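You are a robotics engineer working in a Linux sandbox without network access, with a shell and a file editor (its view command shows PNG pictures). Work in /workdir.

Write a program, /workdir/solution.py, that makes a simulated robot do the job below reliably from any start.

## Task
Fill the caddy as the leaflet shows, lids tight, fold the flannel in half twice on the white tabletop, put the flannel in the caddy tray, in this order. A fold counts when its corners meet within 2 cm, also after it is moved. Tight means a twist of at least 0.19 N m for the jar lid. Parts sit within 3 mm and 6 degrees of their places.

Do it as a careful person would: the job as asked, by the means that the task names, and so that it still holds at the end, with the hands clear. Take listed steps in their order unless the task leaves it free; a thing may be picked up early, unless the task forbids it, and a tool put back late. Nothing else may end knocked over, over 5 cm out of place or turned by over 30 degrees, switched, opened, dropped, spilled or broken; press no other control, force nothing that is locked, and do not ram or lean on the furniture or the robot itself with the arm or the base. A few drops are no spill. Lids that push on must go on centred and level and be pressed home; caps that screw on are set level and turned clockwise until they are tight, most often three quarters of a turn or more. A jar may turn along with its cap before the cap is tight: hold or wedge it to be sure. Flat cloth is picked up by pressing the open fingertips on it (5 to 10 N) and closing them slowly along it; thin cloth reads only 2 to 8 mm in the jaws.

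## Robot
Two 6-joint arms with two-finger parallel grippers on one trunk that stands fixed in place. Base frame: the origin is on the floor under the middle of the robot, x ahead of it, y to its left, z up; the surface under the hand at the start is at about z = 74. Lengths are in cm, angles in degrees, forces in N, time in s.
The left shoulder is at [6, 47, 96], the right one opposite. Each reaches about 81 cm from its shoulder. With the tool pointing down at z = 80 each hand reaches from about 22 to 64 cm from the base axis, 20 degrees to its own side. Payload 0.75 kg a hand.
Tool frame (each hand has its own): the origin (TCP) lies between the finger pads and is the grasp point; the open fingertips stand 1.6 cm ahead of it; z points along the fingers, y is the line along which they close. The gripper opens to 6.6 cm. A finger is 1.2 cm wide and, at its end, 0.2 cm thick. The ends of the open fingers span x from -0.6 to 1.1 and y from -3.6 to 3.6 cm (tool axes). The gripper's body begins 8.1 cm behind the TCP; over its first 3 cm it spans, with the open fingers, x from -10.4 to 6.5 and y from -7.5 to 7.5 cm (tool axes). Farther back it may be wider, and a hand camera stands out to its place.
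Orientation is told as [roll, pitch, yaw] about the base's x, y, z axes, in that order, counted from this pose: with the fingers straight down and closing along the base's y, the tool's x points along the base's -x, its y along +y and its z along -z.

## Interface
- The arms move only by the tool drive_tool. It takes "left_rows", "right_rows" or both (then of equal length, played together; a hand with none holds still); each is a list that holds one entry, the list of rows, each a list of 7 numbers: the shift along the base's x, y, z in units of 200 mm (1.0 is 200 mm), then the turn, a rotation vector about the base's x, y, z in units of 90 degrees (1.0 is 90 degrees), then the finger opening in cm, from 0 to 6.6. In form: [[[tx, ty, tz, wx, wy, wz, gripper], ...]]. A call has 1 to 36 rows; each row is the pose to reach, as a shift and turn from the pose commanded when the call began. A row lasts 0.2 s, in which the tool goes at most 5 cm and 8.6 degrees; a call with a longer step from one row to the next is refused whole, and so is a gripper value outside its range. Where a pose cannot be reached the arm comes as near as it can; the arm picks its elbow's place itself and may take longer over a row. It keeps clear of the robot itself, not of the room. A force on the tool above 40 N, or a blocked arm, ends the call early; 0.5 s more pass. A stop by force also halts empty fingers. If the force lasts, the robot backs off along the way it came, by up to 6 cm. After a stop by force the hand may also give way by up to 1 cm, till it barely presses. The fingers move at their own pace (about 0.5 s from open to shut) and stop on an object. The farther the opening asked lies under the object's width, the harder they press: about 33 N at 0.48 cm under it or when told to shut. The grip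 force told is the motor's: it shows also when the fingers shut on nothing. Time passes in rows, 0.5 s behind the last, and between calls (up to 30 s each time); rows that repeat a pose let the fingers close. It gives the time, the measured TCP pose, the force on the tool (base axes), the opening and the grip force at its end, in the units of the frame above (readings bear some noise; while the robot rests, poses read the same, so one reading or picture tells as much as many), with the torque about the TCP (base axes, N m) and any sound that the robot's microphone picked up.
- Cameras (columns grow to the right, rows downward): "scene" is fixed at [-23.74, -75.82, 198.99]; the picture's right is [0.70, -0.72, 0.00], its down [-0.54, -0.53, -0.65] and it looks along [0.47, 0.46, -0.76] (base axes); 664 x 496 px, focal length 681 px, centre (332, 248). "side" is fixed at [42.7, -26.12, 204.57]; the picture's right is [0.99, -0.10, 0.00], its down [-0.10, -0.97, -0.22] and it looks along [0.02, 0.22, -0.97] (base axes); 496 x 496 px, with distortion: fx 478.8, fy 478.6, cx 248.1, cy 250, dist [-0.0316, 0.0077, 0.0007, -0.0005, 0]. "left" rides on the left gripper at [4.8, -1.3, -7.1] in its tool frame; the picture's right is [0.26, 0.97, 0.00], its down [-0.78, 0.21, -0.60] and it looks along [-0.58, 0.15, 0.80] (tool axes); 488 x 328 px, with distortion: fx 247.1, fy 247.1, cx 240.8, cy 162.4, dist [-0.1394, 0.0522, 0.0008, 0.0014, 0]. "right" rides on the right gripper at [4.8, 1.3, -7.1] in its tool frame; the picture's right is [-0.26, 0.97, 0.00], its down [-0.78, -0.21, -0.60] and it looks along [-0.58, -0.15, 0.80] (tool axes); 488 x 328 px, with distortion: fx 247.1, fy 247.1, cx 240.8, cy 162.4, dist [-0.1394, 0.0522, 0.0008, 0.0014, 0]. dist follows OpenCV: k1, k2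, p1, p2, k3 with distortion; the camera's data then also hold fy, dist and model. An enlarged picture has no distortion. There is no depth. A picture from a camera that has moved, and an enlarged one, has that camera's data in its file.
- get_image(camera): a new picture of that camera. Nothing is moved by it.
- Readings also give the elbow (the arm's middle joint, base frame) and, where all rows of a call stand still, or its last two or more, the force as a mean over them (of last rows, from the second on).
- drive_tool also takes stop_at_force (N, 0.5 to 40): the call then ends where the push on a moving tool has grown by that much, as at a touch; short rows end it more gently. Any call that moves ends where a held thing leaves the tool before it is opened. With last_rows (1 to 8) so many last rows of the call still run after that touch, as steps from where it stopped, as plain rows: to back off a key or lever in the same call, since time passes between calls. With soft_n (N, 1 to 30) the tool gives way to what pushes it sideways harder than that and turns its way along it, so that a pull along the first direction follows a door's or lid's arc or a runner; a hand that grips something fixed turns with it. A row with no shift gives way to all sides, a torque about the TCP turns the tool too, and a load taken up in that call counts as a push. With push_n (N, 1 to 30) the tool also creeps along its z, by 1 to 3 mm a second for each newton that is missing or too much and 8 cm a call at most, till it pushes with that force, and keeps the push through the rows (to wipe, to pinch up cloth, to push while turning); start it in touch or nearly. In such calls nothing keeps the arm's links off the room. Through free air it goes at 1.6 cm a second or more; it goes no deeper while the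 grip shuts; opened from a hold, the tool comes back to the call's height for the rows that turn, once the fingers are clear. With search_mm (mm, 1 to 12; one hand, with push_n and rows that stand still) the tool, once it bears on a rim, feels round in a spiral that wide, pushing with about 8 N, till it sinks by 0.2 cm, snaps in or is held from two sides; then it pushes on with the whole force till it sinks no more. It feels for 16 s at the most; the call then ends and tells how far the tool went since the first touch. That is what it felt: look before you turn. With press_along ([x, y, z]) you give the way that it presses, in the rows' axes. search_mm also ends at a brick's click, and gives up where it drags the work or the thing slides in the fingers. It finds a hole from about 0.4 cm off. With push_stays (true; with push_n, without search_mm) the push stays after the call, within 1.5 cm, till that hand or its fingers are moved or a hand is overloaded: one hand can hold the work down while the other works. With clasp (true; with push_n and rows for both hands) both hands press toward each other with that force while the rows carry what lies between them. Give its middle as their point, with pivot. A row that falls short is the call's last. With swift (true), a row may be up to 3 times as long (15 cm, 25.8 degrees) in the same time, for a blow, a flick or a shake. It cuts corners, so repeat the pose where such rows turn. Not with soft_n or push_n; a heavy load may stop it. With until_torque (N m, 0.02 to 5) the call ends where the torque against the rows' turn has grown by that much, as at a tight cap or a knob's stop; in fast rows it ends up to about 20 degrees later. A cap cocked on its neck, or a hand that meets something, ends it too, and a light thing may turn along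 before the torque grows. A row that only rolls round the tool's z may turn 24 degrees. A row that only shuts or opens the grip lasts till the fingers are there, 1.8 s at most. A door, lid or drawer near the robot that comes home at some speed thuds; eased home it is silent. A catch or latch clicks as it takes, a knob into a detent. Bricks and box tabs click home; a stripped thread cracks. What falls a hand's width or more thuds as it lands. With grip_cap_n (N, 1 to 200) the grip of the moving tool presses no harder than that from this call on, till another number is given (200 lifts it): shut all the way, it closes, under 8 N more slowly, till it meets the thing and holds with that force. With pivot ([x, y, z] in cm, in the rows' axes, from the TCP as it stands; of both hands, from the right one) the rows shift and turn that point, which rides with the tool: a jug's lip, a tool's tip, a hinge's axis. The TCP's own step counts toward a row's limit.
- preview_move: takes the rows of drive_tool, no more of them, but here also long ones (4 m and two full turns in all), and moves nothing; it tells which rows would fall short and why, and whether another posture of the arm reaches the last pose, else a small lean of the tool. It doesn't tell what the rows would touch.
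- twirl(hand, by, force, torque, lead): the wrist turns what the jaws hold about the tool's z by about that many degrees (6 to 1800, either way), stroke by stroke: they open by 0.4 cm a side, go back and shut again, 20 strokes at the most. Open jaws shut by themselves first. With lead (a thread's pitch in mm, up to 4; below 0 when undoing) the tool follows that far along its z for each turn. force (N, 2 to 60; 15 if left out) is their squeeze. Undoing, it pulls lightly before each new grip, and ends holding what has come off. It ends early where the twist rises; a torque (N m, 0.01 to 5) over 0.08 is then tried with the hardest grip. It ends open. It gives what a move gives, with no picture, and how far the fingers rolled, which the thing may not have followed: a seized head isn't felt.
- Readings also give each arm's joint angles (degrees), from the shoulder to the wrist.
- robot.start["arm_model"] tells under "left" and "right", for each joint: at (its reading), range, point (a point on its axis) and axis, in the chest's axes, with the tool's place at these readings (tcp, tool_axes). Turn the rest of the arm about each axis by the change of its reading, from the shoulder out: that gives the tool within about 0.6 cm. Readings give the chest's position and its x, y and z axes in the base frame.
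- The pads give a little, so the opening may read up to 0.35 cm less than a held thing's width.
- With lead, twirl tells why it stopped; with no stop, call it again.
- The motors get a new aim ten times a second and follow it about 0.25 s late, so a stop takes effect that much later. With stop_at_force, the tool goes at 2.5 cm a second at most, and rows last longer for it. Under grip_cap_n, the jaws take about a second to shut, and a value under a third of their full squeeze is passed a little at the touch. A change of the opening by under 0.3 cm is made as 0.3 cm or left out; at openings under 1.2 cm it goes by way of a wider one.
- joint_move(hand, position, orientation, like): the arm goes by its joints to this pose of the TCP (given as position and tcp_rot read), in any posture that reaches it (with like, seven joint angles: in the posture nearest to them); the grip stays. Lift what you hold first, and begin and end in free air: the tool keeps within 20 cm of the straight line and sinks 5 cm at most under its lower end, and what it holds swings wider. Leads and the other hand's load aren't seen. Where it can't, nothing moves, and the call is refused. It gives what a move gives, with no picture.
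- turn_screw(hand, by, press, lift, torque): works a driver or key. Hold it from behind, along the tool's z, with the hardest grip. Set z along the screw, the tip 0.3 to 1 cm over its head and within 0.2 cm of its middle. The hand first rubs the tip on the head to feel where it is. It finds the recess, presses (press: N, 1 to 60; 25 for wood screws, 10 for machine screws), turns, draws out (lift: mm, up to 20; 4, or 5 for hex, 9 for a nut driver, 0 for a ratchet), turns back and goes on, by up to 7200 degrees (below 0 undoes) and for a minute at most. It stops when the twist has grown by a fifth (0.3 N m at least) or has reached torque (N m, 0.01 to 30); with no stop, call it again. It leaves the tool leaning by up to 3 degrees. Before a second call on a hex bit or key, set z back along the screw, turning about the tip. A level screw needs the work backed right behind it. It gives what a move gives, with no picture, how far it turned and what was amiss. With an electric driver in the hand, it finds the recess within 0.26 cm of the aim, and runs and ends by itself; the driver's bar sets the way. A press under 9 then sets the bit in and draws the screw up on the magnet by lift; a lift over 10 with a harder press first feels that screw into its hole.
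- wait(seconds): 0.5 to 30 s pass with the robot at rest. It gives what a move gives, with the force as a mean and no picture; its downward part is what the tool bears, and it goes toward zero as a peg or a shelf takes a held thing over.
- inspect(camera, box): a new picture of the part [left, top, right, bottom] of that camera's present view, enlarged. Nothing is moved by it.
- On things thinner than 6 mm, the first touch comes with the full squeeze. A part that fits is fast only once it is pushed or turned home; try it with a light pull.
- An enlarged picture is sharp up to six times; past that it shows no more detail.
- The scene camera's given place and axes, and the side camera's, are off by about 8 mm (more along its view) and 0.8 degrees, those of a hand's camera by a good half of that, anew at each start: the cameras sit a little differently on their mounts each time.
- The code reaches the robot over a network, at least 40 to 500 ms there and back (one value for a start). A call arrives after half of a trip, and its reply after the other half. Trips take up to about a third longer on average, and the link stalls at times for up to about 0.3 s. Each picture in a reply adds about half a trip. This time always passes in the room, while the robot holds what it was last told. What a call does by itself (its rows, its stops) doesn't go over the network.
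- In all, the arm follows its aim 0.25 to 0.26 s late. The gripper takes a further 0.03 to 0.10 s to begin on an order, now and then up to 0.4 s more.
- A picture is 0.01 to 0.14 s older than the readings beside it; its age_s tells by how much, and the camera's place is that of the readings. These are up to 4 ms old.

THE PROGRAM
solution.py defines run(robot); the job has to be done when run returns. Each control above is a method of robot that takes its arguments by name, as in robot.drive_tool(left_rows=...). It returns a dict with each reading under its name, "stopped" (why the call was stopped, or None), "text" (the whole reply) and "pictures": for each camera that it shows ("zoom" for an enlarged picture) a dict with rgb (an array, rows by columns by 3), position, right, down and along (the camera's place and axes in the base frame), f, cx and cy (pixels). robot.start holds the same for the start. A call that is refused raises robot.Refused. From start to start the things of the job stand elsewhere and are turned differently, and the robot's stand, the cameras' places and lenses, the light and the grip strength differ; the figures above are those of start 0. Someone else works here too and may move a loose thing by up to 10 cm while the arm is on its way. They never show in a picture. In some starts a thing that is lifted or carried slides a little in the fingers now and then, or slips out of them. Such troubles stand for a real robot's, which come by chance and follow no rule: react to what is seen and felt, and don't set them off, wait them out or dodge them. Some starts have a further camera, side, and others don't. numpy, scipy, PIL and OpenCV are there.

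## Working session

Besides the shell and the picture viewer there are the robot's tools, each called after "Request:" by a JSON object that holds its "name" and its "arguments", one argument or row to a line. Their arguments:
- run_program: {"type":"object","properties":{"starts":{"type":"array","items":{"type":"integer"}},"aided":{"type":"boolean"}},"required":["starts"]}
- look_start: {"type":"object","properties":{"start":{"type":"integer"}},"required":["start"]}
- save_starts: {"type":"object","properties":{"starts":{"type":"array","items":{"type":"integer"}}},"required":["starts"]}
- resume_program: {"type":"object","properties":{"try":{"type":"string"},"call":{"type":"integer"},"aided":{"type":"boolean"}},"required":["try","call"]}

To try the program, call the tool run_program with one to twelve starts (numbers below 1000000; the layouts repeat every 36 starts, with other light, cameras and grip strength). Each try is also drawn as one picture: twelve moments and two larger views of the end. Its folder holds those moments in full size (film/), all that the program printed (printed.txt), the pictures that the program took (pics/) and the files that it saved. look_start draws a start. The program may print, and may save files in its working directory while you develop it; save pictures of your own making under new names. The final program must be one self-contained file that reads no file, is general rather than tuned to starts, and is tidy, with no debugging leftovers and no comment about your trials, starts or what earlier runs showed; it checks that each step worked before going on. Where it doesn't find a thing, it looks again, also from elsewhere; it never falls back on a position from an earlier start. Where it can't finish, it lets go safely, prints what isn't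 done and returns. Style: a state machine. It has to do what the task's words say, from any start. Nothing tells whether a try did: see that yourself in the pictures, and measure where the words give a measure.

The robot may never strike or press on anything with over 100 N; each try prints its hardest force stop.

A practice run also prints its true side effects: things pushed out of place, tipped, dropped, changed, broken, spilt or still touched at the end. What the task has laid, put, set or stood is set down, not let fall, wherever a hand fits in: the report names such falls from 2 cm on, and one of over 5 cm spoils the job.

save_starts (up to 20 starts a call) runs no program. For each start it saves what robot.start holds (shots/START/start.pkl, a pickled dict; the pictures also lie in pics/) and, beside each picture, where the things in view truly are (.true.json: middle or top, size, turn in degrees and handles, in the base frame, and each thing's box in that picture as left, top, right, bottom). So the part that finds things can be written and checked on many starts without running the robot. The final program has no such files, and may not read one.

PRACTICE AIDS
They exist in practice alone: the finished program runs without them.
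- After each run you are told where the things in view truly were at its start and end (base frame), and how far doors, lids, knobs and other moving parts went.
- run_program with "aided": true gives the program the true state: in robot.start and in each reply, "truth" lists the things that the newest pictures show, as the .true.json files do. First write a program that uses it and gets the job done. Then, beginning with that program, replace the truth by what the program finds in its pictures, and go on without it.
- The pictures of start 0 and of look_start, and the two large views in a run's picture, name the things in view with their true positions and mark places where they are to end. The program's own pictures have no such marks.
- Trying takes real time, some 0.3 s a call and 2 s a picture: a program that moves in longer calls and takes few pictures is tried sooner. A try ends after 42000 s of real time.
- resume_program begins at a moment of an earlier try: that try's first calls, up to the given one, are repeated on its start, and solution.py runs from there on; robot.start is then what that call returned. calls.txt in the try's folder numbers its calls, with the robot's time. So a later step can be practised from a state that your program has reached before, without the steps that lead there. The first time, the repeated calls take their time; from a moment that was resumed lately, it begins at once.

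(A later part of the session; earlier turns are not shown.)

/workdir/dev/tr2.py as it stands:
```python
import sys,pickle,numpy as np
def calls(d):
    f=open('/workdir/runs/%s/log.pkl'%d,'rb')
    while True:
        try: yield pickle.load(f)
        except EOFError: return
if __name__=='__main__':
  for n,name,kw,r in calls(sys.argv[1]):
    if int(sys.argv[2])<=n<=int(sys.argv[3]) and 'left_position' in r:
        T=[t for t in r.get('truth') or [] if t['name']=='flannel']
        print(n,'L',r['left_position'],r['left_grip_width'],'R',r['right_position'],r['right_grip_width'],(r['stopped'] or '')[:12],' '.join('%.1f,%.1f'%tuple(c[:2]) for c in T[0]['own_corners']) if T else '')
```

```bash
cd /workdir && cat src/50_bench.py src/55_scout.py; cat dev/mk2.sh dev/exp36.py dev/rs.py dev/exp75.py dev/c2.sh; ls dev
```

```text
# ---------------------------------------------------------------- what stands where

# Where each part's foot belongs, in the caddy's frame.
SEATS = {part: np.array([*HOLES[hole][:2], HOLE_FLOOR + rise]) for part, hole, rise in (
    (JAR, "jar", 0.0), (SIEVE, "jar", 0.4), (LID, "jar", 4.5), (BOTTLE, "bottle", 0.0),
    (CAP, "bottle", 7.7), (LOUPE, "loupe", 0.0), (BRUSH, "brush", 0.0))}
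CADDY_RIM = with_height(rectangle(CADDY_HALF, 30)[0], CADDY_TOP)

# The gripper's rail, bracket, camera and wrist as boxes (tool axes): lowest and highest x, half width, back and front z.
HAND_BOXES = ((-3.5, 3.5, 7.5, -12.0, -8.1), (-10.4, 0.0, 3.5, -14.0, -8.1), (2.5, 6.8, 3.7, -11.0, -6.0),
              (-4.0, 4.0, 4.0, -24.0, -8.1))
HAND_CORNERS = np.array([(x, side * y, z) for x, y, z in (
    (-10.4, 4, -8.1), (-10.4, 3, -14), (6.8, 4, -6), (-3, 7.5, -8.1), (3, 7.5, -8.1), (0, 4, 1.6)) for side in (-1, 1)])


def box_points(boxes, count):
    return np.array([point for low, high, half, back, front in boxes for point in itertools.product(
        np.linspace(low, high, count), np.linspace(-half, half, count + 1), np.linspace(back, front, count))])


HAND_SKIN = box_points(HAND_BOXES, 4)

# What the robot keeps off its own platform and waist joints: rail, bracket, camera, open fingers and wrist.
GUARDED = box_points(((-1.1, 1.1, 6.7, -12.2, -7.6), (-10.4, 0.0, 3.5, -13.0, -9.3), (2.5, 4.8, 1.0, -11.0, -7.4),
                      (-1.1, 1.5, 4.8, -8.0, -1.8), (-3.0, 3.0, 3.0, -24.0, -9.0)), 6)
PLATFORM_EDGE, PLATFORM_TOP, WAIST_RADIUS = 19.4, 84.6, 10.0


def hand_gap(points, width):
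    """How far the hand, open that wide, stays from points given in its own frame."""
    x, y, z = points[:, 0], np.abs(points[:, 1]), points[:, 2]
    low, high, thick = (np.interp(-z, -FINGER[:, 0], FINGER[:, k]) for k in (1, 2, 3))
    boxes = ((low, high, width / 2 + thick, -8.1, FINGER[0, 0]), *HAND_BOXES)
    return min(np.max([a - x, x - b, y - half, back - z, z - front], axis=0).min(initial=9.0)
               for a, b, half, back, front in boxes)


class Bench:
    """The parts' places, and a map of where the tabletop is bare or covered by the flannel."""

    STEP = 0.4

    def __init__(self, eyes):
        self.eyes = eyes
        self.loose = {}
        self.seated = []
        self.grid = table_grid(self.STEP)
        self.bare = np.zeros(self.grid.shape[:2], bool)
        self.cloth = np.zeros(self.grid.shape[:2], bool)
        self.sharpness = np.zeros(self.grid.shape[:2])
        self.far = np.array([58.0, 62.0])

    def seat(self, part):
        return carry(self.eyes.caddy, SEATS[part])

    def standing(self, but=()):
        """Each known part with the place of its foot."""
        places = {**self.loose, **{part: self.seat(part) for part in self.seated}}
        return {part: place for part, place in places.items() if part not in but}

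    def hide_parts(self, view, but=()):
        for part, place in self.standing(but).items():
            view.hide(part.outline + place)

    def caddy_rim(self):
        return carry(self.eyes.caddy, CADDY_RIM)

    def obstacles(self, but=(), caddy=True):
        return np.vstack([self.caddy_rim() if caddy else np.zeros((0, 3))]
                         + [part.skin + place for part, place in self.standing(but).items()])

    def room_gap(self, pose):
        """How far the hand stays inside the space above the things; far below zero if it meets the robot."""
        x, y, z = carry(pose, HAND_CORNERS).T
        guarded = carry(pose, GUARDED)
        gap = min((guarded[:, ::2] - (PLATFORM_EDGE, PLATFORM_TOP)).max(1).min(),
                  *(length((guarded - arm.kin.shoulder)[:, :2]).min() - WAIST_RADIUS for arm in self.eyes.rig.arms))
        far = self.far[0] if self.eyes.caddy is None else max(self.far[0], self.caddy_rim()[:, 0].max() + 1.0)
        return -9.0 if gap < 0 else min((far + 0.3 * (z - TABLE_Z) - x).min() + 1.0, (self.far[1] - y).min() + 1.0,
                                        gap + 0.9)

    def chart(self, view):
        """Enter what a picture shows of the tabletop, where it shows it best."""
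        uv = view.project(self.grid)
        sight = self.grid - view.eye
        sharpness = ((sample(view.clear, uv) > 0.99) * (unit(sight) @ view.pose[:3, 2] > 0.6)
                     * np.abs(sight[..., 2]) / length(sight) ** 2)
        better = sharpness > self.sharpness
        self.bare[better] = sample(view.material("table"), uv)[better] > 0.5
        self.cloth[better] = sample(view.material("purple"), uv)[better] > 0.5
        self.sharpness[better] = sharpness[better]

    def cloth_under(self, part):
        """The flannel's middle if the part's foot reaches onto the flannel as charted, else None."""
        count, labels, stats, _ = cv2.connectedComponentsWithStats(self.cloth.astype(np.uint8))
        if count < 2:
            return None
        box = cv2.minAreaRect(self.grid[labels == 1 + stats[1:, cv2.CC_STAT_AREA].argmax(), :2].astype(np.float32))
        inside = cv2.pointPolygonTest(cv2.boxPoints(box), self.loose[part][:2].tolist(), True)
        dbg('UNDER', part.name, -inside - part.radius)  #dbg
        return at_height(box[0], TABLE_Z) if inside > -part.radius - self.STEP else None

    def detect(self, view, part):
        """The best fit of a loose, upright part anywhere in the picture, or None."""
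        fits = []
        for place in [p for p in colour_blobs(view, part)
                      if self.may_stand_at(p) and angle_between(view.eye - p, UP) < 52][:5]:
            fit = fit_standing(view, part, at_height(place, TABLE_Z), 1.0 + part.top / 5)
            if convinces(fit, part) and self.may_stand_at(fit.pose[:3, 3]):
                fits.append(fit)
        return max(fits, key=merit, default=None)

    def may_stand_at(self, place):
        in_caddy = np.all(np.abs(carry(inverse(self.eyes.caddy), place)[:2]) < CADDY_HALF)
        return 18.0 < place[0] < 72.0 and -45.0 < place[1] < 68.0 and not in_caddy

    def put(self, part, place):
        self.loose[part] = at_height(place, TABLE_Z)
        self.far = np.maximum(self.far, place[:2] + [part.radius + 2.0, 8.0])

    def free_spots(self, part):
        """Places where the part could stand within both hands' reach, the handiest first."""
        size = 2 * math.ceil((part.radius + 0.6) / self.STEP) + 1
        disc = cv2.getStructuringElement(cv2.MORPH_ELLIPSE, (size, size))
        bare = cv2.morphologyEx(self.bare.astype(np.uint8), cv2.MORPH_CLOSE, np.ones((3, 3), np.uint8))
        on_bare, on_top = (cv2.erode(mask, disc)[::3, ::3] > 0 for mask in (bare, bare | self.cloth))
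        spots = self.grid[::3, ::3]
        reach = np.max([length((spots - arm.kin.shoulder)[..., :2]) for arm in self.eyes.rig.arms], axis=0)
        cost = np.maximum(reach, 54.0) + 0.05 * reach + 12.0 * ~on_bare + np.maximum(26.0 - spots[..., 0], 0)
        for other, place in self.standing([part]).items():
            cost += 3.0 * np.maximum(5.0 + other.radius + part.radius / 2 - length((spots - place)[..., :2]), 0)
        off_caddy = (np.abs(carry(inverse(self.eyes.caddy), spots)[..., :2]) - CADDY_HALF).max(-1)
        usable = on_top & (reach < 64.0) & (off_caddy > part.radius + 2.5)
        return spots[usable][np.argsort(cost[usable])]
# ---------------------------------------------------------------- looking for things

class Scout:
    """Moves the cameras about to calibrate the arms and to find caddy and parts."""

    TRAVEL_Z = TABLE_Z + 14.5

    def __init__(self, rig, eyes, bench):
        self.rig, self.eyes, self.bench = rig, eyes, bench

    def travel(self, arm, goal, level=TRAVEL_Z, grip=None, pace=4.0):
        """Go to a pose, passing over the things with the TCP no lower than that level."""
        ends = [arm.drawn_in(shifted(pose, max(level - pose[2, 3], 0) * UP)) for pose in (arm.pose, goal)]
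        goals = ends[:1] * bool(arm.place[2] < level - 0.5) + ends[1:] + [goal] * bool(goal[2, 3] < level)
        self.rig.move(arm, *goals, pace=pace, grip=grip)

    def park(self, arm):
        """Take a hand out of the other one's way."""
        place = np.array([30.0, 42.0, 102.0] if arm is self.rig.left else [28.0, -50.0, 102.0])
        if length(arm.place - place) > 3 and arm.place[1] * np.sign(place[1]) < 32:
            self.travel(arm, frame(hand_rotation(arm.bearing(place)), place), pace=4.5)

    def hover(self, arm, x, y, height):
        """Bring the camera as near above a point of the table as the arm gets; False if it cannot."""
        yaw = math.radians(-15 if arm is self.rig.left else 15)
        target = np.array([x, y, TABLE_Z])
        for lean in np.radians([0, 10, 20, 30, 40]):
            pose = aim_camera(arm, hand_rotation(yaw, lean, arm.bearing(target)), target, height + 8.0, 0.36)
            if arm.reaches(pose, 36) and self.bench.room_gap(pose) > 0:
                if abs(y) < 25 or y * arm.kin.shoulder[1] < 0:
                    self.park(self.rig.other(arm))
                self.travel(arm, pose, pace=4.5)
                return True
        return False

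    def overlook(self, arm, x, y, height=28.0):
        return self.eyes.look(arm.side) if self.hover(arm, x, y, height) else None

    def update(self, view, best):
        """Enter the parts that the picture shows better than best ({part: merit}) tells."""
        for part in PARTS:
            fit = None if part in self.bench.seated else self.bench.detect(view, part)
            if fit and merit(fit) > best.get(part, 0):
                best[part] = merit(fit)
                self.bench.put(part, fit.pose[:3, 3])

    def survey(self, wanted=PARTS):
        """Look over the table until the wanted parts are found, and chart it anew."""
        left, right = self.rig.arms
        self.bench.sharpness[:] = 0
        best = {}
        lookouts = [(right, 27, -5), (right, 42, -5), (left, 27, 18), (left, 30, 42), (left, 41, 36), (left, 53, 33),
                    (left, 50, 50), (left, 36, 54), (left, 24, 34), (left, 48, 18), (left, 60, 42), (right, 28, -25),
                    (right, 54, -15)]
        for count, (arm, x, y) in enumerate(lookouts):
            if count >= 6 and all(part in best for part in wanted):
                break
            view = self.overlook(arm, x, y)
            if view:
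                self.bench.chart(view)
                self.update(view, best)
                dbg('survey', arm.side, x, y, {p.name: round(m, 1) for p, m in best.items()})  #dbg
        missing = [part.name for part in wanted if part not in best]
        if missing:
            raise Trouble("not found: " + ", ".join(missing))

    def locate(self, arm, part):
        """Look from above where the part was last seen; failing that, everywhere."""
        best = {}
        view = self.overlook(arm, *self.bench.loose[part][:2], 20.0) if part in self.bench.loose else None
        if view:
            self.update(view, best)
        if part not in best:
            self.survey([part])

    def caddy_view(self, view, guess, least=35):
        """Take the caddy's stand from a picture, if that many of its edges pin it down near the guess."""
        last, self.eyes.caddy = self.eyes.caddy, guess
        self.bench.hide_parts(view)
        fit = sight_caddy(view, guess, 4.0)
        dbg('caddy_view', fit.support, fit.count, table_values(fit.pose), fit.spread[[0, 1, 5]])  #dbg
        seen = (fit.support > 0.6 and fit.count > least and fit.spread[:2].max() < 0.6
                and angle_between(fit.pose[:3, 2], UP) < 7)
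        self.eyes.caddy = table_pose(*table_values(fit.pose)) if seen else last
        return seen

    def find_caddy(self, look=None, least=90, aside=0.0):
        """Search for the caddy anywhere on the right hand's side of the table, aiming that far to its right."""
        arm, last = self.rig.right, self.eyes.caddy
        near = [] if last is None else [tuple(last[:2, 3])]
        for x, y in near + [(42, -28), (50, -22), (36, -36), (52, -36), (34, -18)]:
            if self.hover(arm, x, y - aside, 32.0):
                view = look() if look else self.eyes.look(arm.side)
                if self.caddy_view(view, search_caddy(view, last), least):
                    return
        raise Trouble("the caddy is not in sight")

    def calibrate(self):
        """Show the caddy to each hand's camera from many sides, and fit the arms to the pictures."""
        self.eyes.sightings = []
        self.find_caddy()
        for arm in (self.rig.right, self.rig.left):
            self.park(self.rig.other(arm))
            seen, misfit = 0, 0.0
            for pose in calibration_poses(arm, self.eyes.caddy, 8):
                self.rig.move(arm, pose, pace=4.5)
                view = self.eyes.look(arm.side, carry(self.eyes.caddy, 2 * UP), 26.0 if seen < 2 else 21.0)
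                fit = sight_caddy(view, self.eyes.caddy, 9.0 if seen < 2 else 5.0)
                if fit.support > 0.6 and fit.count > 60:
                    self.eyes.note(arm, view, fit)
                    seen, misfit = seen + 1, self.eyes.adjust()
                dbg('calib', arm.side, arm.place, fit.support, fit.count, misfit, table_values(self.eyes.caddy))  #dbg
            if seen < 6 or misfit > 6:
                raise Trouble("the pictures of the caddy do not agree")
#!/bin/bash
cd /workdir; rm -f cache/count; cat src/*.py dev/harness.py dev/calib0.py dev/show.py "$@" > solution.py; python3 -m py_compile solution.py && echo ok
def main(robot):
    robot=Logged(robot); job=Job(robot); cached_calibration(robot,job.rig,job.eyes,job.scout); job.calibrated=True; job.run()
    job.scout.park(job.rig.right); job.eyes.look('scene'); tell(robot,job.eyes,*NAME.values())
def resumed_cloth(raw):
    """finds the run and call that this resume starts from, and restores the job from its log"""
    import glob,re
    want=np.array(raw.start['right_position']+raw.start['left_position']); best=(9,)
    for run in open('/workdir/cache/sources').read().split():
        for d in glob.glob('/workdir/runs/%s'%run):
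            f=open(d+'/log.pkl','rb'); last=None
            try:
                while True:
                    k,name,_,e=_pk.load(f); last=e if 'right_position' in e else last
                    best=min(best,(length(np.array(last['right_position']+last['left_position'])-want)+abs(last['t']-raw.start['t'])/300,-k,d.split('/')[-1]))
            except EOFError: pass
    _,n,run=best; n=-n; robot,job=resumed_job(raw,run); job.to_do=[]; job.bench.seated=list(PARTS); job.eyes.look('scene'); c=robot.truth['caddy']
    if length(job.eyes.caddy[:2,3]-c['centre'][:2])>1.5: job.eyes.caddy=table_pose(*c['centre'][:2],c['yaw'])
    for l in open('/workdir/runs/%s/debug.txt'%run):
        if l.startswith('SEEN'):
            w=l.replace('[',' ').replace(']',' ').split()
            if int(w[1])<=n+1: job.folds=int(w[2]); job.flannel=Outline.placed(*map(float,w[3:6]),SHEET/(1+(job.folds>0)),SHEET/(1+(job.folds>1))); job.drags=int(job.folds==1 and abs(float(w[5]))>45)
    dbg('FROM',run,n,best[0]); return robot,job
def main(raw):
    robot,job=resumed_cloth(raw); job.TRIES=2; job.run()
#!/bin/bash
# compact cloth results of a run
cd /workdir; for d in runs/$1*; do echo -n "${d#runs/*start}: "; tr '\n' ' ' < $d/debug.txt | grep -oE "gaps \[[^]]*\]|grip [0-9.]+ Q|clamp [0-9.]+ Q-tip( [-0-9.]+){3}|seen err( [-0-9.]+){2}|Q-tip( [-0-9.]+){3} Emoved( [-0-9.]+){2}|end SPREAD [0-9.]+ Q-E( [-0-9.]+){3}|scoop [0-9.]+|AGAIN|true( [0-9]+\.[0-9]){4}|TRAY [^|]*|tray SPREAD [0-9.]+|TROUBLE [0-9]+" | awk '/gaps/{g=$0;next} {if(g)printf "%s|",g; g=""; printf "%s|",$0}' | sed 's/SPREAD //g; s/  */ /g'; echo; done
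c2.sh
calib0.py
calls.py
cl0.py
cl1.py
cl10.py
cl11.py
cl12.py
cl13.py
cl14.py
cl15.py
cl16.py
cl17.py
cl18.py
cl19.py
cl2.py
cl3.py
cl4.py
cl5.py
cl6.py
cl7.py
cl8.py
cl9.py
common.py
cs.sh
dr.sh
dry.py
exp1.py
exp10.py
exp11.py
exp12.py
exp13.py
exp14.py
exp15.py
exp16.py
exp17.py
exp18.py
exp19.py
exp2.py
exp20.py
exp21.py
exp22.py
exp23.py
exp24.py
exp25.py
exp26.py
exp27.py
exp28.py
exp29.py
exp3.py
exp30.py
exp31.py
exp32.py
exp33.py
exp34.py
exp35.py
exp36.py
exp37.py
exp38.py
exp39.py
exp4.py
exp40.py
exp41.py
exp42.py
exp43.py
exp44.py
exp45.py
exp46.py
exp47.py
exp48.py
exp49.py
exp5.py
exp50.py
exp51.py
exp52.py
exp53.py
exp54.py
exp55.py
exp56.py
exp57.py
exp58.py
exp59.py
exp6.py
exp60.py
exp61.py
exp62.py
exp63.py
exp64.py
exp65.py
exp66.py
exp67.py
exp68.py
exp69.py
exp7.py
exp70.py
exp71.py
exp72.py
exp73.py
exp74.py
exp75.py
exp76.py
exp77.py
exp78.py
exp79.py
exp8.py
exp80.py
exp81.py
exp82.py
exp83.py
exp84.py
exp85.py
exp9.py
exp_base.py
f2.py
f2.sh
f3.py
f4.py
f5.py
f6.sh
fl.py
grid.sh
harness.py
kin0.py
l.sh
lay.py
lib.py
mk.sh
mk2.sh
mock.py
mont.py
pm.sh
pnp0.py
rect.py
roll.py
row.sh
rs.py
show.py
sub.py
sum.sh
t1.py
t10.py
t2.py
t3.py
t4.py
t5.py
t6.py
t7.py
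t8.py
t9.py
tail.py
tb1.py
tb2.py
tb3.py
tc1.py
tf.py
tf2.py
tl1.py
tl2.py
tp.py
tq.py
tq10.py
tq11.py
tq12.py
tq13.py
tq14.py
tq15.py
tq16.py
tq17.py
tq18.py
tq19.py
tq2.py
tq20.py
tq3.py
tq4.py
tq5.py
tq6.py
tq7.py
tq8.py
tq9.py
tr2.py
tr3.py
trace.py
ts.py
```

```bash
cd /workdir && cat dev/harness.py dev/calib0.py dev/show.py dev/sub.py; cat dev/pm.sh; cat cache/sources
```

```text
# ---- development harness (never part of the final program) ----
import pickle as _pk, time as _tm, os as _os
class Logged:
    def __init__(self, robot):
        self._r = robot; self.start = robot.start; self.Refused = robot.Refused
        self.n = 0; self.truth = {}
        self._f = open('log.pkl', 'wb')
        self._put('start', {}, robot.start)
    def _put(self, name, kw, r):
        d = {k: v for k, v in r.items() if k != 'pictures'}
        d['pictures'] = {c: {k: v for k, v in p.items() if k != 'rgb'} for c, p in r.get('pictures', {}).items()}
        for t in r.get('truth') or []: self.truth[t['name']] = t
        _pk.dump((self.n, name, kw, d), self._f); self._f.flush()
    def __getattr__(self, name):
        fn = getattr(self._r, name)
        def call(**kw):
            self.n += 1
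            try: r = fn(**kw)
            except self.Refused as e:
                self._put(name, kw, {'refused': str(e)}); raise
            self._put(name, kw, r)
            return r
        return call
_dbg = open('debug.txt', 'w')
def dbg(*a):
    with np.printoptions(precision=2, suppress=True, linewidth=200):
        print(*[round(float(x), 2) if isinstance(x, (float, np.floating)) else x for x in a], file=_dbg, flush=True)

def run(robot):
    import traceback
    try: main(robot)
    except Exception: dbg('CRASH',traceback.format_exc()[-700:])
def cached_calibration(robot,rig,eyes,scout):
    key='/workdir/cache/c2_'+'_'.join(str(v) for v in robot.start['left_position']+robot.start['right_position'])
    if _os.path.exists(key):
        eyes.errors,eyes.caddy=_pk.load(open(key,'rb'))
        for arm,errors in zip(rig.arms,eyes.errors.reshape(2,12)): arm.zero,arm.mount=np.radians(errors[:6]),arm.given_mount@nudge(errors[6:])
    else:
        for k in range(3):
            try: scout.calibrate(); break
            except Trouble as e: dbg('TROUBLE',e)
        _pk.dump((eyes.errors,eyes.caddy),open(key,'wb'))
def counter():
    f='/workdir/cache/count'; import fcntl
    with open(f,'a+') as h:
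        fcntl.flock(h,fcntl.LOCK_EX); h.seek(0); n=len(h.read()); h.write('x')
    return n
def resumed_job(raw,run):
    robot=Logged(raw); now=robot.start; robot.start=_pk.load(open('/workdir/runs/%s/log.pkl'%run,'rb'))[3]
    for c,p in robot.start['pictures'].items():
        f='/workdir/runs/%s/pics/000_%s.png'%(run,c)
        p['rgb']=cv2.imread(f)[:,:,::-1] if _os.path.exists(f) else _pk.load(open('/workdir/shots/%s/start.pkl'%run.split('start')[1],'rb'))['pictures'][c]['rgb']
    job=Job(robot); cached_calibration(robot,job.rig,job.eyes,job.scout); job.calibrated=True
    for a in job.rig.arms: a.read(now); a.lag=a.slack(a.q)[0]; a.grip=min(a.width,6.6)
    return robot,job
_shown=[0]
def show(name,view,part,pose):
    im=(np.clip(view.image,0,1.1)**.8/1.08*255).astype(np.uint8)[:,:,::-1].copy()
    e=part.edges(view,pose) if part else caddy_edges(view,pose); uv=view.project(carry(pose,e.points)); c=sample(view.clear,uv)
    for p,k in zip(uv,c):
        if k>.5: cv2.circle(im,tuple(int(round(x)) for x in p),1,(0,0,255) if part is not SIEVE else (0,255,0),-1)
    _shown[0]+=1; n='%03d_%s_%s'%(_shown[0],name,part.name if part else ''); cv2.imwrite(n+'.jpg',im)
    d=dict(vars(view)); d['maps']={}; d['image']=d['image'].astype(np.float16); d.pop('features'); d['clear']=d['clear'].astype(np.uint8); _pk.dump((d,pose),open(n+'.pk','wb'))
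NAME={JAR:'soaking jar',SIEVE:'ring sieve',LID:'jar lid',BOTTLE:'silver wash bottle',CAP:'bottle cap',LOUPE:'eye loupe',BRUSH:'ring brush'}
def tell(robot,eyes,*names):
    T=robot.truth
    if 'caddy' not in T: return
    c=T['caddy']; M=inverse(table_pose(*c['centre'][:2],c['yaw']))
    for n in names:
        t=T.get(n)
        if t: dbg('TRUE',n,carry(M,t['centre']),t['centre'],t.get('tilt'),t.get('foot_top_z'))
def spin(robot):
    T=robot.truth
    return ((T['soaking jar']['yaw']-T['jar lid']['yaw'])%360,T['jar lid']['yaw']) if 'jar lid' in T and 'soaking jar' in T else ''
def report_trouble(job,state,trouble):
    dbg(''); dbg('TROUBLE',job.robot.n,state.__name__,trouble,[(a.place,a.width) for a in job.rig.arms])
    if job.eyes.caddy is not None:
        for c in ('left','right','scene'): show('trouble',job.eyes.look(c),None,job.eyes.caddy)
    if job.to_do and job.to_do[0] in NAME: tell(job.robot,job.eyes,NAME[job.to_do[0]])
def jpg(name,view): cv2.imwrite(name+'.jpg',(np.clip(view.image,0,1.1)**.8/1.08*255).astype(np.uint8)[:,:,::-1])
def spy_outline(me,o,seen,points):
    robot=me.rig.robot; T=getattr(robot,'truth',{}).get('flannel'); s=''
    if T:
        C=np.array(T['own_corners']); D=length(C[:,None]-C); s='true '+('gaps %s'%np.sort(D[np.triu_indices(4,1)])[:2].round(1) if o.folds==1 else 'spread %.2f x %s y %s'%(D.max(),*((C-C.mean(0))@o.pose[:3,:2])[np.argsort(-C[:,2])].round(1).T) if o.folds==2 else '')
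    dbg('SEEN',robot.n,o.folds,table_values(o.pose).round(1),o.sides.round(1),seen.round(1),s)
def zoom(me,name,cam='scene',at=None,r=14):
    robot=me.rig.robot
    if cam=='scene' and 'side' in robot.start['pictures']:
        p=robot.start['pictures']['side']; d=at-np.array(p['position']); z=d@p['along']; u,v,k=p['cx']+p['f']*(d@p['right'])/z,p['cy']+p['f']*(d@p['down'])/z,p['f']*r/z
        cv2.imwrite(name+'.jpg',robot.inspect(camera='side',box=[int(u-k*4/3),int(v-k),int(u+k*4/3),int(v+k)])['pictures']['zoom']['rgb'][:,:,::-1])
    else: jpg(name,me.eyes.look(cam,at,r) if cam=='scene' else me.eyes.look(cam))
def spy_fold(me,label,what=None):
    robot=me.rig.robot; L,R=me.rig.arms
    if 'flannel' not in getattr(robot,'truth',{}): return
    if isinstance(what,Arm): zoom(me,label,what.side)
    elif label in('back','laid','end','hang','tray'): zoom(me,label,at=R.tip*[1,1,0]+[{'back':10}.get(label,-5),6*(label!='tray'),75],r=17)
    elif label in('L','R','mid'): me.eyes.look('right')
    C=np.array(robot.truth['flannel']['own_corners']); f=lambda v:' '.join('%.1f'%x for x in v)
    if label=='begin':
        i=np.argsort(C[:,0]); me._o=[*sorted(i[:2],key=lambda k:-C[k,2]),*sorted(i[2:],key=lambda k:-C[k,2])]; me._T=C[me._o]; _dbg.write('\nF2'); return
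    C=C[me._o]; Q,E=C[:2].mean(0),C[2:].mean(0)
    if label in('grip','ramp'): s='%.2f Q %s'%(L.width,f((Q-me._T[:2].mean(0))[:2]))
    elif label=='clamp': s='%.2f Q-tip %s d %s'%(R.width,f(Q-R.tip),f(C[0]-C[1]))
    elif label=='back': s='E %s'%f(E[:2])
    elif label=='seen': s='err %s yaw %.0f'%(f((what.corners[3]-E)[:2]),math.degrees(heading(-what.inward(LEFT)))); me._E=E
    elif label in('laid','mid'): s='Q-tip %s Emoved %s missL %s missR %s'%(f(Q-R.tip),f((E-me._E)[:2]),*(f(a.tip-carry(what[a],TIP)) for a in (L,R))); me._R=R.tip
    elif label in 'LR': s='Q-E %s Em %s Rm %s'%(f(Q-E),f((E-me._E)[:2]),f(R.tip-me._R))
    else: s='SPREAD %.2f Q-E %s Emoved %s'%(length(C[:,None]-C).max(),f(Q-E),f((E-me._E)[:2]))
    _dbg.write(' | %s %s'%(label,s)+'\n'*(label=='end')); _dbg.flush()
def spy_stow(me,label,what):
    robot=me.rig.robot; R=me.rig.right
    if 'flannel' not in getattr(robot,'truth',{}): return
    zoom(me,label,'right') if label=='scoop' else zoom(me,label,at=R.tip*[1,1,0]+[0,0,78],r=18)
    C=np.array(robot.truth['flannel']['own_corners']); f=lambda v:' '.join('%.1f'%x for x in v)
    if label=='scoop': me._u=np.argsort(-C[:,2])
    C=C[me._u]
    if label=='scoop': s='%.2f pushed %s'%(R.width,f((C-what.spot(FAR,0))@what.inward(NEAR)))
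    elif label=='hang': s='%.1f true %s'%(what,f(R.tip[2]-C[:,2]))
    else: c=robot.truth['caddy']; P=table_pose(*c['centre'][:2],c['yaw']); D=C-carry(P,[*TRAY_MIDDLE,0]); s='SPREAD %.2f along %s side %s z %.1f'%(length(C[:,None]-C).max(),f(-D@what),f(D@np.cross(UP,what)),C[:,2].max()-74)
    _dbg.write(' | %s %s'%(label,s)+'\n'*(label=='tray')); _dbg.flush()
def spy_slide(me,arm):
    robot=me.rig.robot
    if 'flannel' not in getattr(robot,'truth',{}) or me.rig.left.grip<1 or arm.side=='left': return
    C0=np.array(robot.truth['flannel']['own_corners']); zoom(me,'slid',arm.side); C=np.array(robot.truth['flannel']['own_corners'])
    _dbg.write(' | slid moved %s'%(C-C0)[np.argsort(-C[:,2]),:2].round(1).tolist())
def spy_strip(me,arm):
    jpg('strip',me.eyes.look(arm.side)); T=getattr(me.rig.robot,'truth',{})
    dbg('STRIP',arm.force,arm.place,T.get('flannel',{}).get('own_corners'))
def sub(f,a,b,n=1):
    f='/workdir/'+(f if '/' in f else 'src/'+f); s=open(f).read(); assert s.count(a)>=1,(f,a); open(f,'w').write(s.replace(a,b) if n==0 else s.replace(a,b,n))
#!/bin/bash
# usage: pm.sh height cols file...   (files relative to runs/)
cd /workdir; h=$1; c=$2; shift 2; python3 - <<P
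import glob,cv2,numpy as np
ims=[]
for n in "$*".split():
    for f in sorted(glob.glob('runs/'+n)):
        im=cv2.imread(f); H=$h; W=H*7//5; s=min(H/im.shape[0],W/im.shape[1]); im=cv2.resize(im,None,fx=s,fy=s,interpolation=cv2.INTER_AREA); o=np.zeros((H,W,3),np.uint8); o[:im.shape[0],:im.shape[1]]=im[:H,:W]
        cv2.putText(o,f.split('start')[1].replace('pics/','')[:-4],(3,14),0,.5,(0,200,255),1); ims.append(o)
while len(ims)%$c: ims.append(ims[0]*0)
cv2.imwrite('view/m.png',np.vstack([np.hstack(ims[i:i+$c]) for i in range(0,len(ims),$c)]))
P
125_* 127_*
```

```bash
cd /workdir && for s in 3615 3618; do echo == $s; grep -nE "down|TROUBLE|enter|hold|seated" runs/141_start$s/debug.txt | head -14 | cut -c1-220; done; ls runs/141_start3615 | head -30
```

```text
== 3615
27:hold jar 4.94 [ 0.11 -0.   -0.36 -0.06 -0.55] [0.02 0.02 0.03 0.42 0.26] 0.45 65
28:hold jar 4.9 [-0.02  0.01  0.7  -0.    0.37] [0.01 0.01 0.02 0.34 0.26] 0.73 110
30:set_down 0.14 [ 1.7 -1.3 16.6]
33:hold jar 5.08 [ 0.   -0.02 -0.06 -0.16  0.28] [0.01 0.01 0.02 0.25 0.2 ] 0.85 122
34:hold jar 5.08 [ 0.07 -0.01 -0.22  0.03 -0.76] [0.02 0.01 0.02 0.34 0.31] 0.46 65
36:hold jar 5.08 [-0.01  0.02 -0.    0.09  0.01] [0.01 0.01 0.02 0.29 0.21] 0.62 87
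38:enter jar 0.02 -0.31 [-0.13 -0.04  1.05] [-0.4  0.6  4. ]
39:down 0.45 -0.2 [0.05 0.02 0.25] [-6.6 -1.2 18.4]
41:TROUBLE 89 seat stopped in row 2 (right hand): the force on the tool passed its limit at 40 N (the readings are from after the stop); the commanded pose is now the measured one [(array([ 30.13,  41.8 , 102.27]), 6.6),
43:hold jar 6.38 [-0.03  0.   -0.02  0.01  0.03] [0.09 0.07 0.1  0.69 1.34] 0.04 6
45:TROUBLE 94 recover the jar has shifted in the fingers [(array([ 30.14,  41.8 , 102.27]), 6.6), (array([25.56,  3.52, 80.79]), 6.38)]
47:hold jar 6.38 [-0.11 -0.01 -0.33  0.02  0.58] [0.11 0.07 0.09 0.69 1.4 ] 0.04 6
50:TROUBLE 99 recover the jar has shifted in the fingers [(array([ 30.11,  41.8 , 102.28]), 6.6), (array([25.25,  3.66, 80.16]), 6.38)]
52:hold jar 6.38 [-0.09 -0.03 -0.18  0.04  0.06] [0.09 0.04 0.07 0.6  1.37] 0.03 5
== 3618
27:hold jar 5.04 [ 0.11  0.02 -0.15 -0.22 -1.5 ] [0.01 0.01 0.02 0.34 0.23] 0.49 70
28:hold jar 5.04 [ 0.06 -0.01 -0.05 -0.   -1.1 ] [0.01 0.01 0.02 0.37 0.21] 0.5 73
29:set_down 0.14 [ 0.5 -2.4 10.9]
32:hold jar 5.04 [-0.03 -0.02 -0.05 -0.14  0.19] [0.01 0.01 0.02 0.27 0.26] 0.67 94
33:hold jar 5.04 [ 0.05  0.03 -0.21  0.31 -0.33] [0.01 0.01 0.02 0.3  0.22] 0.63 85
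35:hold jar 5.04 [-0.01 -0.01  0.02  0.04  0.1 ] [0.01 0.01 0.03 0.29 0.22] 0.54 74
37:enter jar 0.05 -0.06 [-0.05 -0.02  1.3 ] [0.4 0.3 4.5]
38:down 0.36 -0.2 [0.09 0.06 0.16] [-5.8 -4.  20.6]
40:TROUBLE 92 seat stopped in row 1 (right hand): the force on the tool passed its limit at 40 N (the readings are from after the stop); the commanded pose is now the measured one [(array([ 30.07,  41.95, 102.42]), 6.6),
42:hold jar 6.44 [-0.12 -0.06  0.22 -0.13  1.39] [0.12 0.04 0.1  0.63 1.39] 0.06 10
45:TROUBLE 97 recover the jar has shifted in the fingers [(array([ 30.06,  41.95, 102.43]), 6.6), (array([26.68, -0.17, 79.93]), 6.44)]
47:hold jar 6.44 [0.01 0.01 0.16 0.02 0.46] [0.11 0.04 0.1  0.65 1.57] 0.05 8
50:TROUBLE 102 recover the jar has shifted in the fingers [(array([ 30.06,  41.95, 102.44]), 6.6), (array([26.55, -0.2 , 79.8 ]), 6.44)]
52:hold jar 6.44 [-0.07 -0.03  0.06 -0.16  0.65] [0.13 0.04 0.1  0.64 1.54] 0.05 9
001_pick_jar.jpg
001_pick_jar.pk
002_hold_jar.jpg
002_hold_jar.pk
003_hold_jar.jpg
003_hold_jar.pk
004_pick_jar.jpg
004_pick_jar.pk
005_hold_jar.jpg
005_hold_jar.pk
006_hold_jar.jpg
006_hold_jar.pk
007_hold_jar.jpg
007_hold_jar.pk
008_caddy_.jpg
008_caddy_.pk
009_trouble_.jpg
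009_trouble_.pk
010_trouble_.jpg
010_trouble_.pk
011_trouble_.jpg
011_trouble_.pk
012_hold_jar.jpg
012_hold_jar.pk
013_trouble_.jpg
013_trouble_.pk
014_trouble_.jpg
014_trouble_.pk
015_trouble_.jpg
015_trouble_.pk
```

```bash
cd /workdir && cat dev/tr3.py; python3 dev/tr3.py 141_start3615 86 90 right; python3 dev/tr3.py 141_start3618 89 93 right; cat src/37_parts.py | head -60
```

```text
import sys; sys.path.insert(0,'/workdir/dev')
from tr2 import calls
s=sys.argv[4] if len(sys.argv)>4 else 'left'
for n,name,kw,r in calls(sys.argv[1]):
    if int(sys.argv[2])<=n<=int(sys.argv[3]) and s+'_position' in r:
        print(n,len(kw.get(s+'_rows',[[]])[0]),r[s+'_position'],r[s+'_tcp_rot'],r[s+'_grip_width'],'F',r[s+'_contact_force'],'M',r[s+'_moment'],'q',r[s+'_joint angles'],(r['stopped'] or '')[:18])
86 3 [51.45, -32.99, 81.04] [-0.4, -0.4, 16.2] 5.08 F [9.7, 2.4, -2.8] M [0.01, 0.3, -0.03] q [17.3, 35.1, 0.0, 87.4, -0.4, 57.2, 1.3] 
87 6 [51.33, -33.03, 79.59] [-0.4, 0.0, 16.2] 5.08 F [-0.4, 0.6, 4.0] M [-0.05, 0.19, -0.05] q [17.3, 36.6, 0.0, 87.8, -0.4, 55.6, 1.3] 
88 5 [51.48, -32.99, 78.8] [-0.3, -0.6, 16.2] 5.08 F [-6.6, -1.2, 18.4] M [-0.29, 0.08, -0.01] q [17.3, 37.4, 0.0, 88.1, -0.4, 53.9, 1.2] 
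89 4 [51.39, -32.91, 78.62] [-0.3, -0.4, 16.3] 6.08 F [-2.5, 0.0, 1.1] M [0.03, -0.24, -0.05] q [17.4, 37.7, 0.0, 88.1, -0.3, 53.9, 1.2] stopped in row 2 (
89 3 [32.65, -28.62, 80.98] [0.3, -0.8, 34.4] 5.04 F [-0.4, -1.0, 2.1] M [0.04, 0.02, -0.01] q [34.4, 13.3, 0.0, 126.4, 0.4, 39.5, -0.3] 
90 6 [32.65, -28.61, 79.81] [0.2, -0.6, 34.4] 5.04 F [0.4, 0.3, 4.5] M [-0.1, 0.16, 0.01] q [34.4, 15.3, 0.0, 126.6, 0.4, 37.5, -0.3] 
91 5 [32.79, -28.56, 78.68] [0.3, -1.2, 34.8] 5.04 F [-5.8, -4.0, 20.6] M [-0.07, -0.14, 0.17] q [34.3, 17.1, 0.0, 127.0, 0.6, 34.7, -1.0] 
92 4 [32.81, -28.55, 78.67] [0.5, -1.2, 34.2] 5.34 F [0.4, 0.7, 6.6] M [-0.31, -0.14, -0.01] q [34.2, 17.1, 0.0, 126.9, 0.9, 34.8, -0.7] stopped in row 1 (
# ---------------------------------------------------------------- the loose parts

class Part:
    """A round part, described from the middle of its foot upward.

    Each entry of the profile is a radius, a height and the material of the
    surface up to the next entry (None where its look varies). The fingertips
    hold it at the height hold, where the jaws read width.
    """

    def __init__(self, name, colour, hold, width, *profile):
        self.name, self.colour, self.hold, self.width = name, colour, hold, width
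        self.radii, self.heights = np.array([entry[:2] for entry in profile], float).T
        self.heights += 1e-3 * np.arange(len(profile))
        self.materials = np.array([entry[2] or "?" for entry in profile[:-1]] + [""])
        self.radius, self.top = self.radii.max(), self.heights.max()
        levels = np.linspace(0, len(profile) - 1, 4 * len(profile) - 3)
        rings = {(round(np.interp(k, range(len(profile)), self.radii), 1),
                  round(2 * np.interp(k, range(len(profile)), self.heights)) / 2) for k in levels}
        self.skin = np.vstack([with_height(circle(round(5 * r) + 4) * r, min(z, self.top)) for r, z in sorted(rings)])
        self.outline = np.vstack([with_height(circle(10) * 1.06 * r, z)
                                  for r, z in zip(self.radii, self.heights) if r > 0.5])

    def first_hit(self, eye, points):
        """For rays from the eye: where they meet the part (1 is at the point), and what material."""
        rise, way = np.diff(self.heights), (points - eye)[:, None]
        slope = np.diff(self.radii) / rise
        r0, r1 = self.radii[:-1] + slope * (eye[2] - self.heights[:-1]), slope * way[..., 2]
        a, b = (way[..., :2] ** 2).sum(-1) - r1 ** 2, way[..., :2] @ eye[:2] - r0 * r1
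        square = b * b - a * (eye[:2] @ eye[:2] - r0 ** 2)
        far = (np.multiply.outer([-1, 1], np.sqrt(np.maximum(square, 0))) - b) / np.where(a == 0, 1e-9, a)
        share = (eye[2] + far * way[..., 2] - self.heights[:-1]) / rise
        far = np.where((square >= 0) & (share >= 0) & (share <= 1), far, np.inf).min(0)
        return far.min(1), self.materials[np.where(np.isfinite(far.min(1)), far.argmin(1), -1)]

    def contours(self, eye):
        """Points, with their tangents, on the profile's circles and on the outlines of its walls."""
        points, along = [], []
        for k, (r, z) in enumerate(zip(self.radii, self.heights)):
            if r > 0.2:
                ring = circle(round(16 * r) + 16)
                points.append(with_height(ring * r, z))
                along.append(np.cross(UP, with_height(ring, 0.0)))
            if k and abs(z - self.heights[k - 1]) > 0.4:
                slope = (r - self.radii[k - 1]) / (z - self.heights[k - 1])
                cosine = (r + slope * (eye[2] - z)) / max(length(eye[:2]), 1e-6)
                for side in (-1, 1) if abs(cosine) < 1 else ():
                    out = toward(heading(eye) + side * math.acos(cosine))
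                    ends = out * self.radii[k - 1:k + 1, None] + UP * self.heights[k - 1:k + 1, None]
                    line = np.linspace(*ends, round(3 * length(ends[1] - ends[0])) + 3)[1:-1]
                    points.append(line)
                    along.append(np.tile(unit(ends[1] - ends[0]), (len(line), 1)))
        return np.vstack(points), np.vstack(along)

    def edges(self, view, pose, lowest=0.0):
        """The part's edges, from that height up, that this camera can see."""
        eye = carry(inverse(pose), view.eye)
        points, along = self.contours(eye)
        across, distance = unit(np.cross(along, points - eye)), length(points - eye)
        pixel = across * (distance / view.focal[0])[:, None]
```

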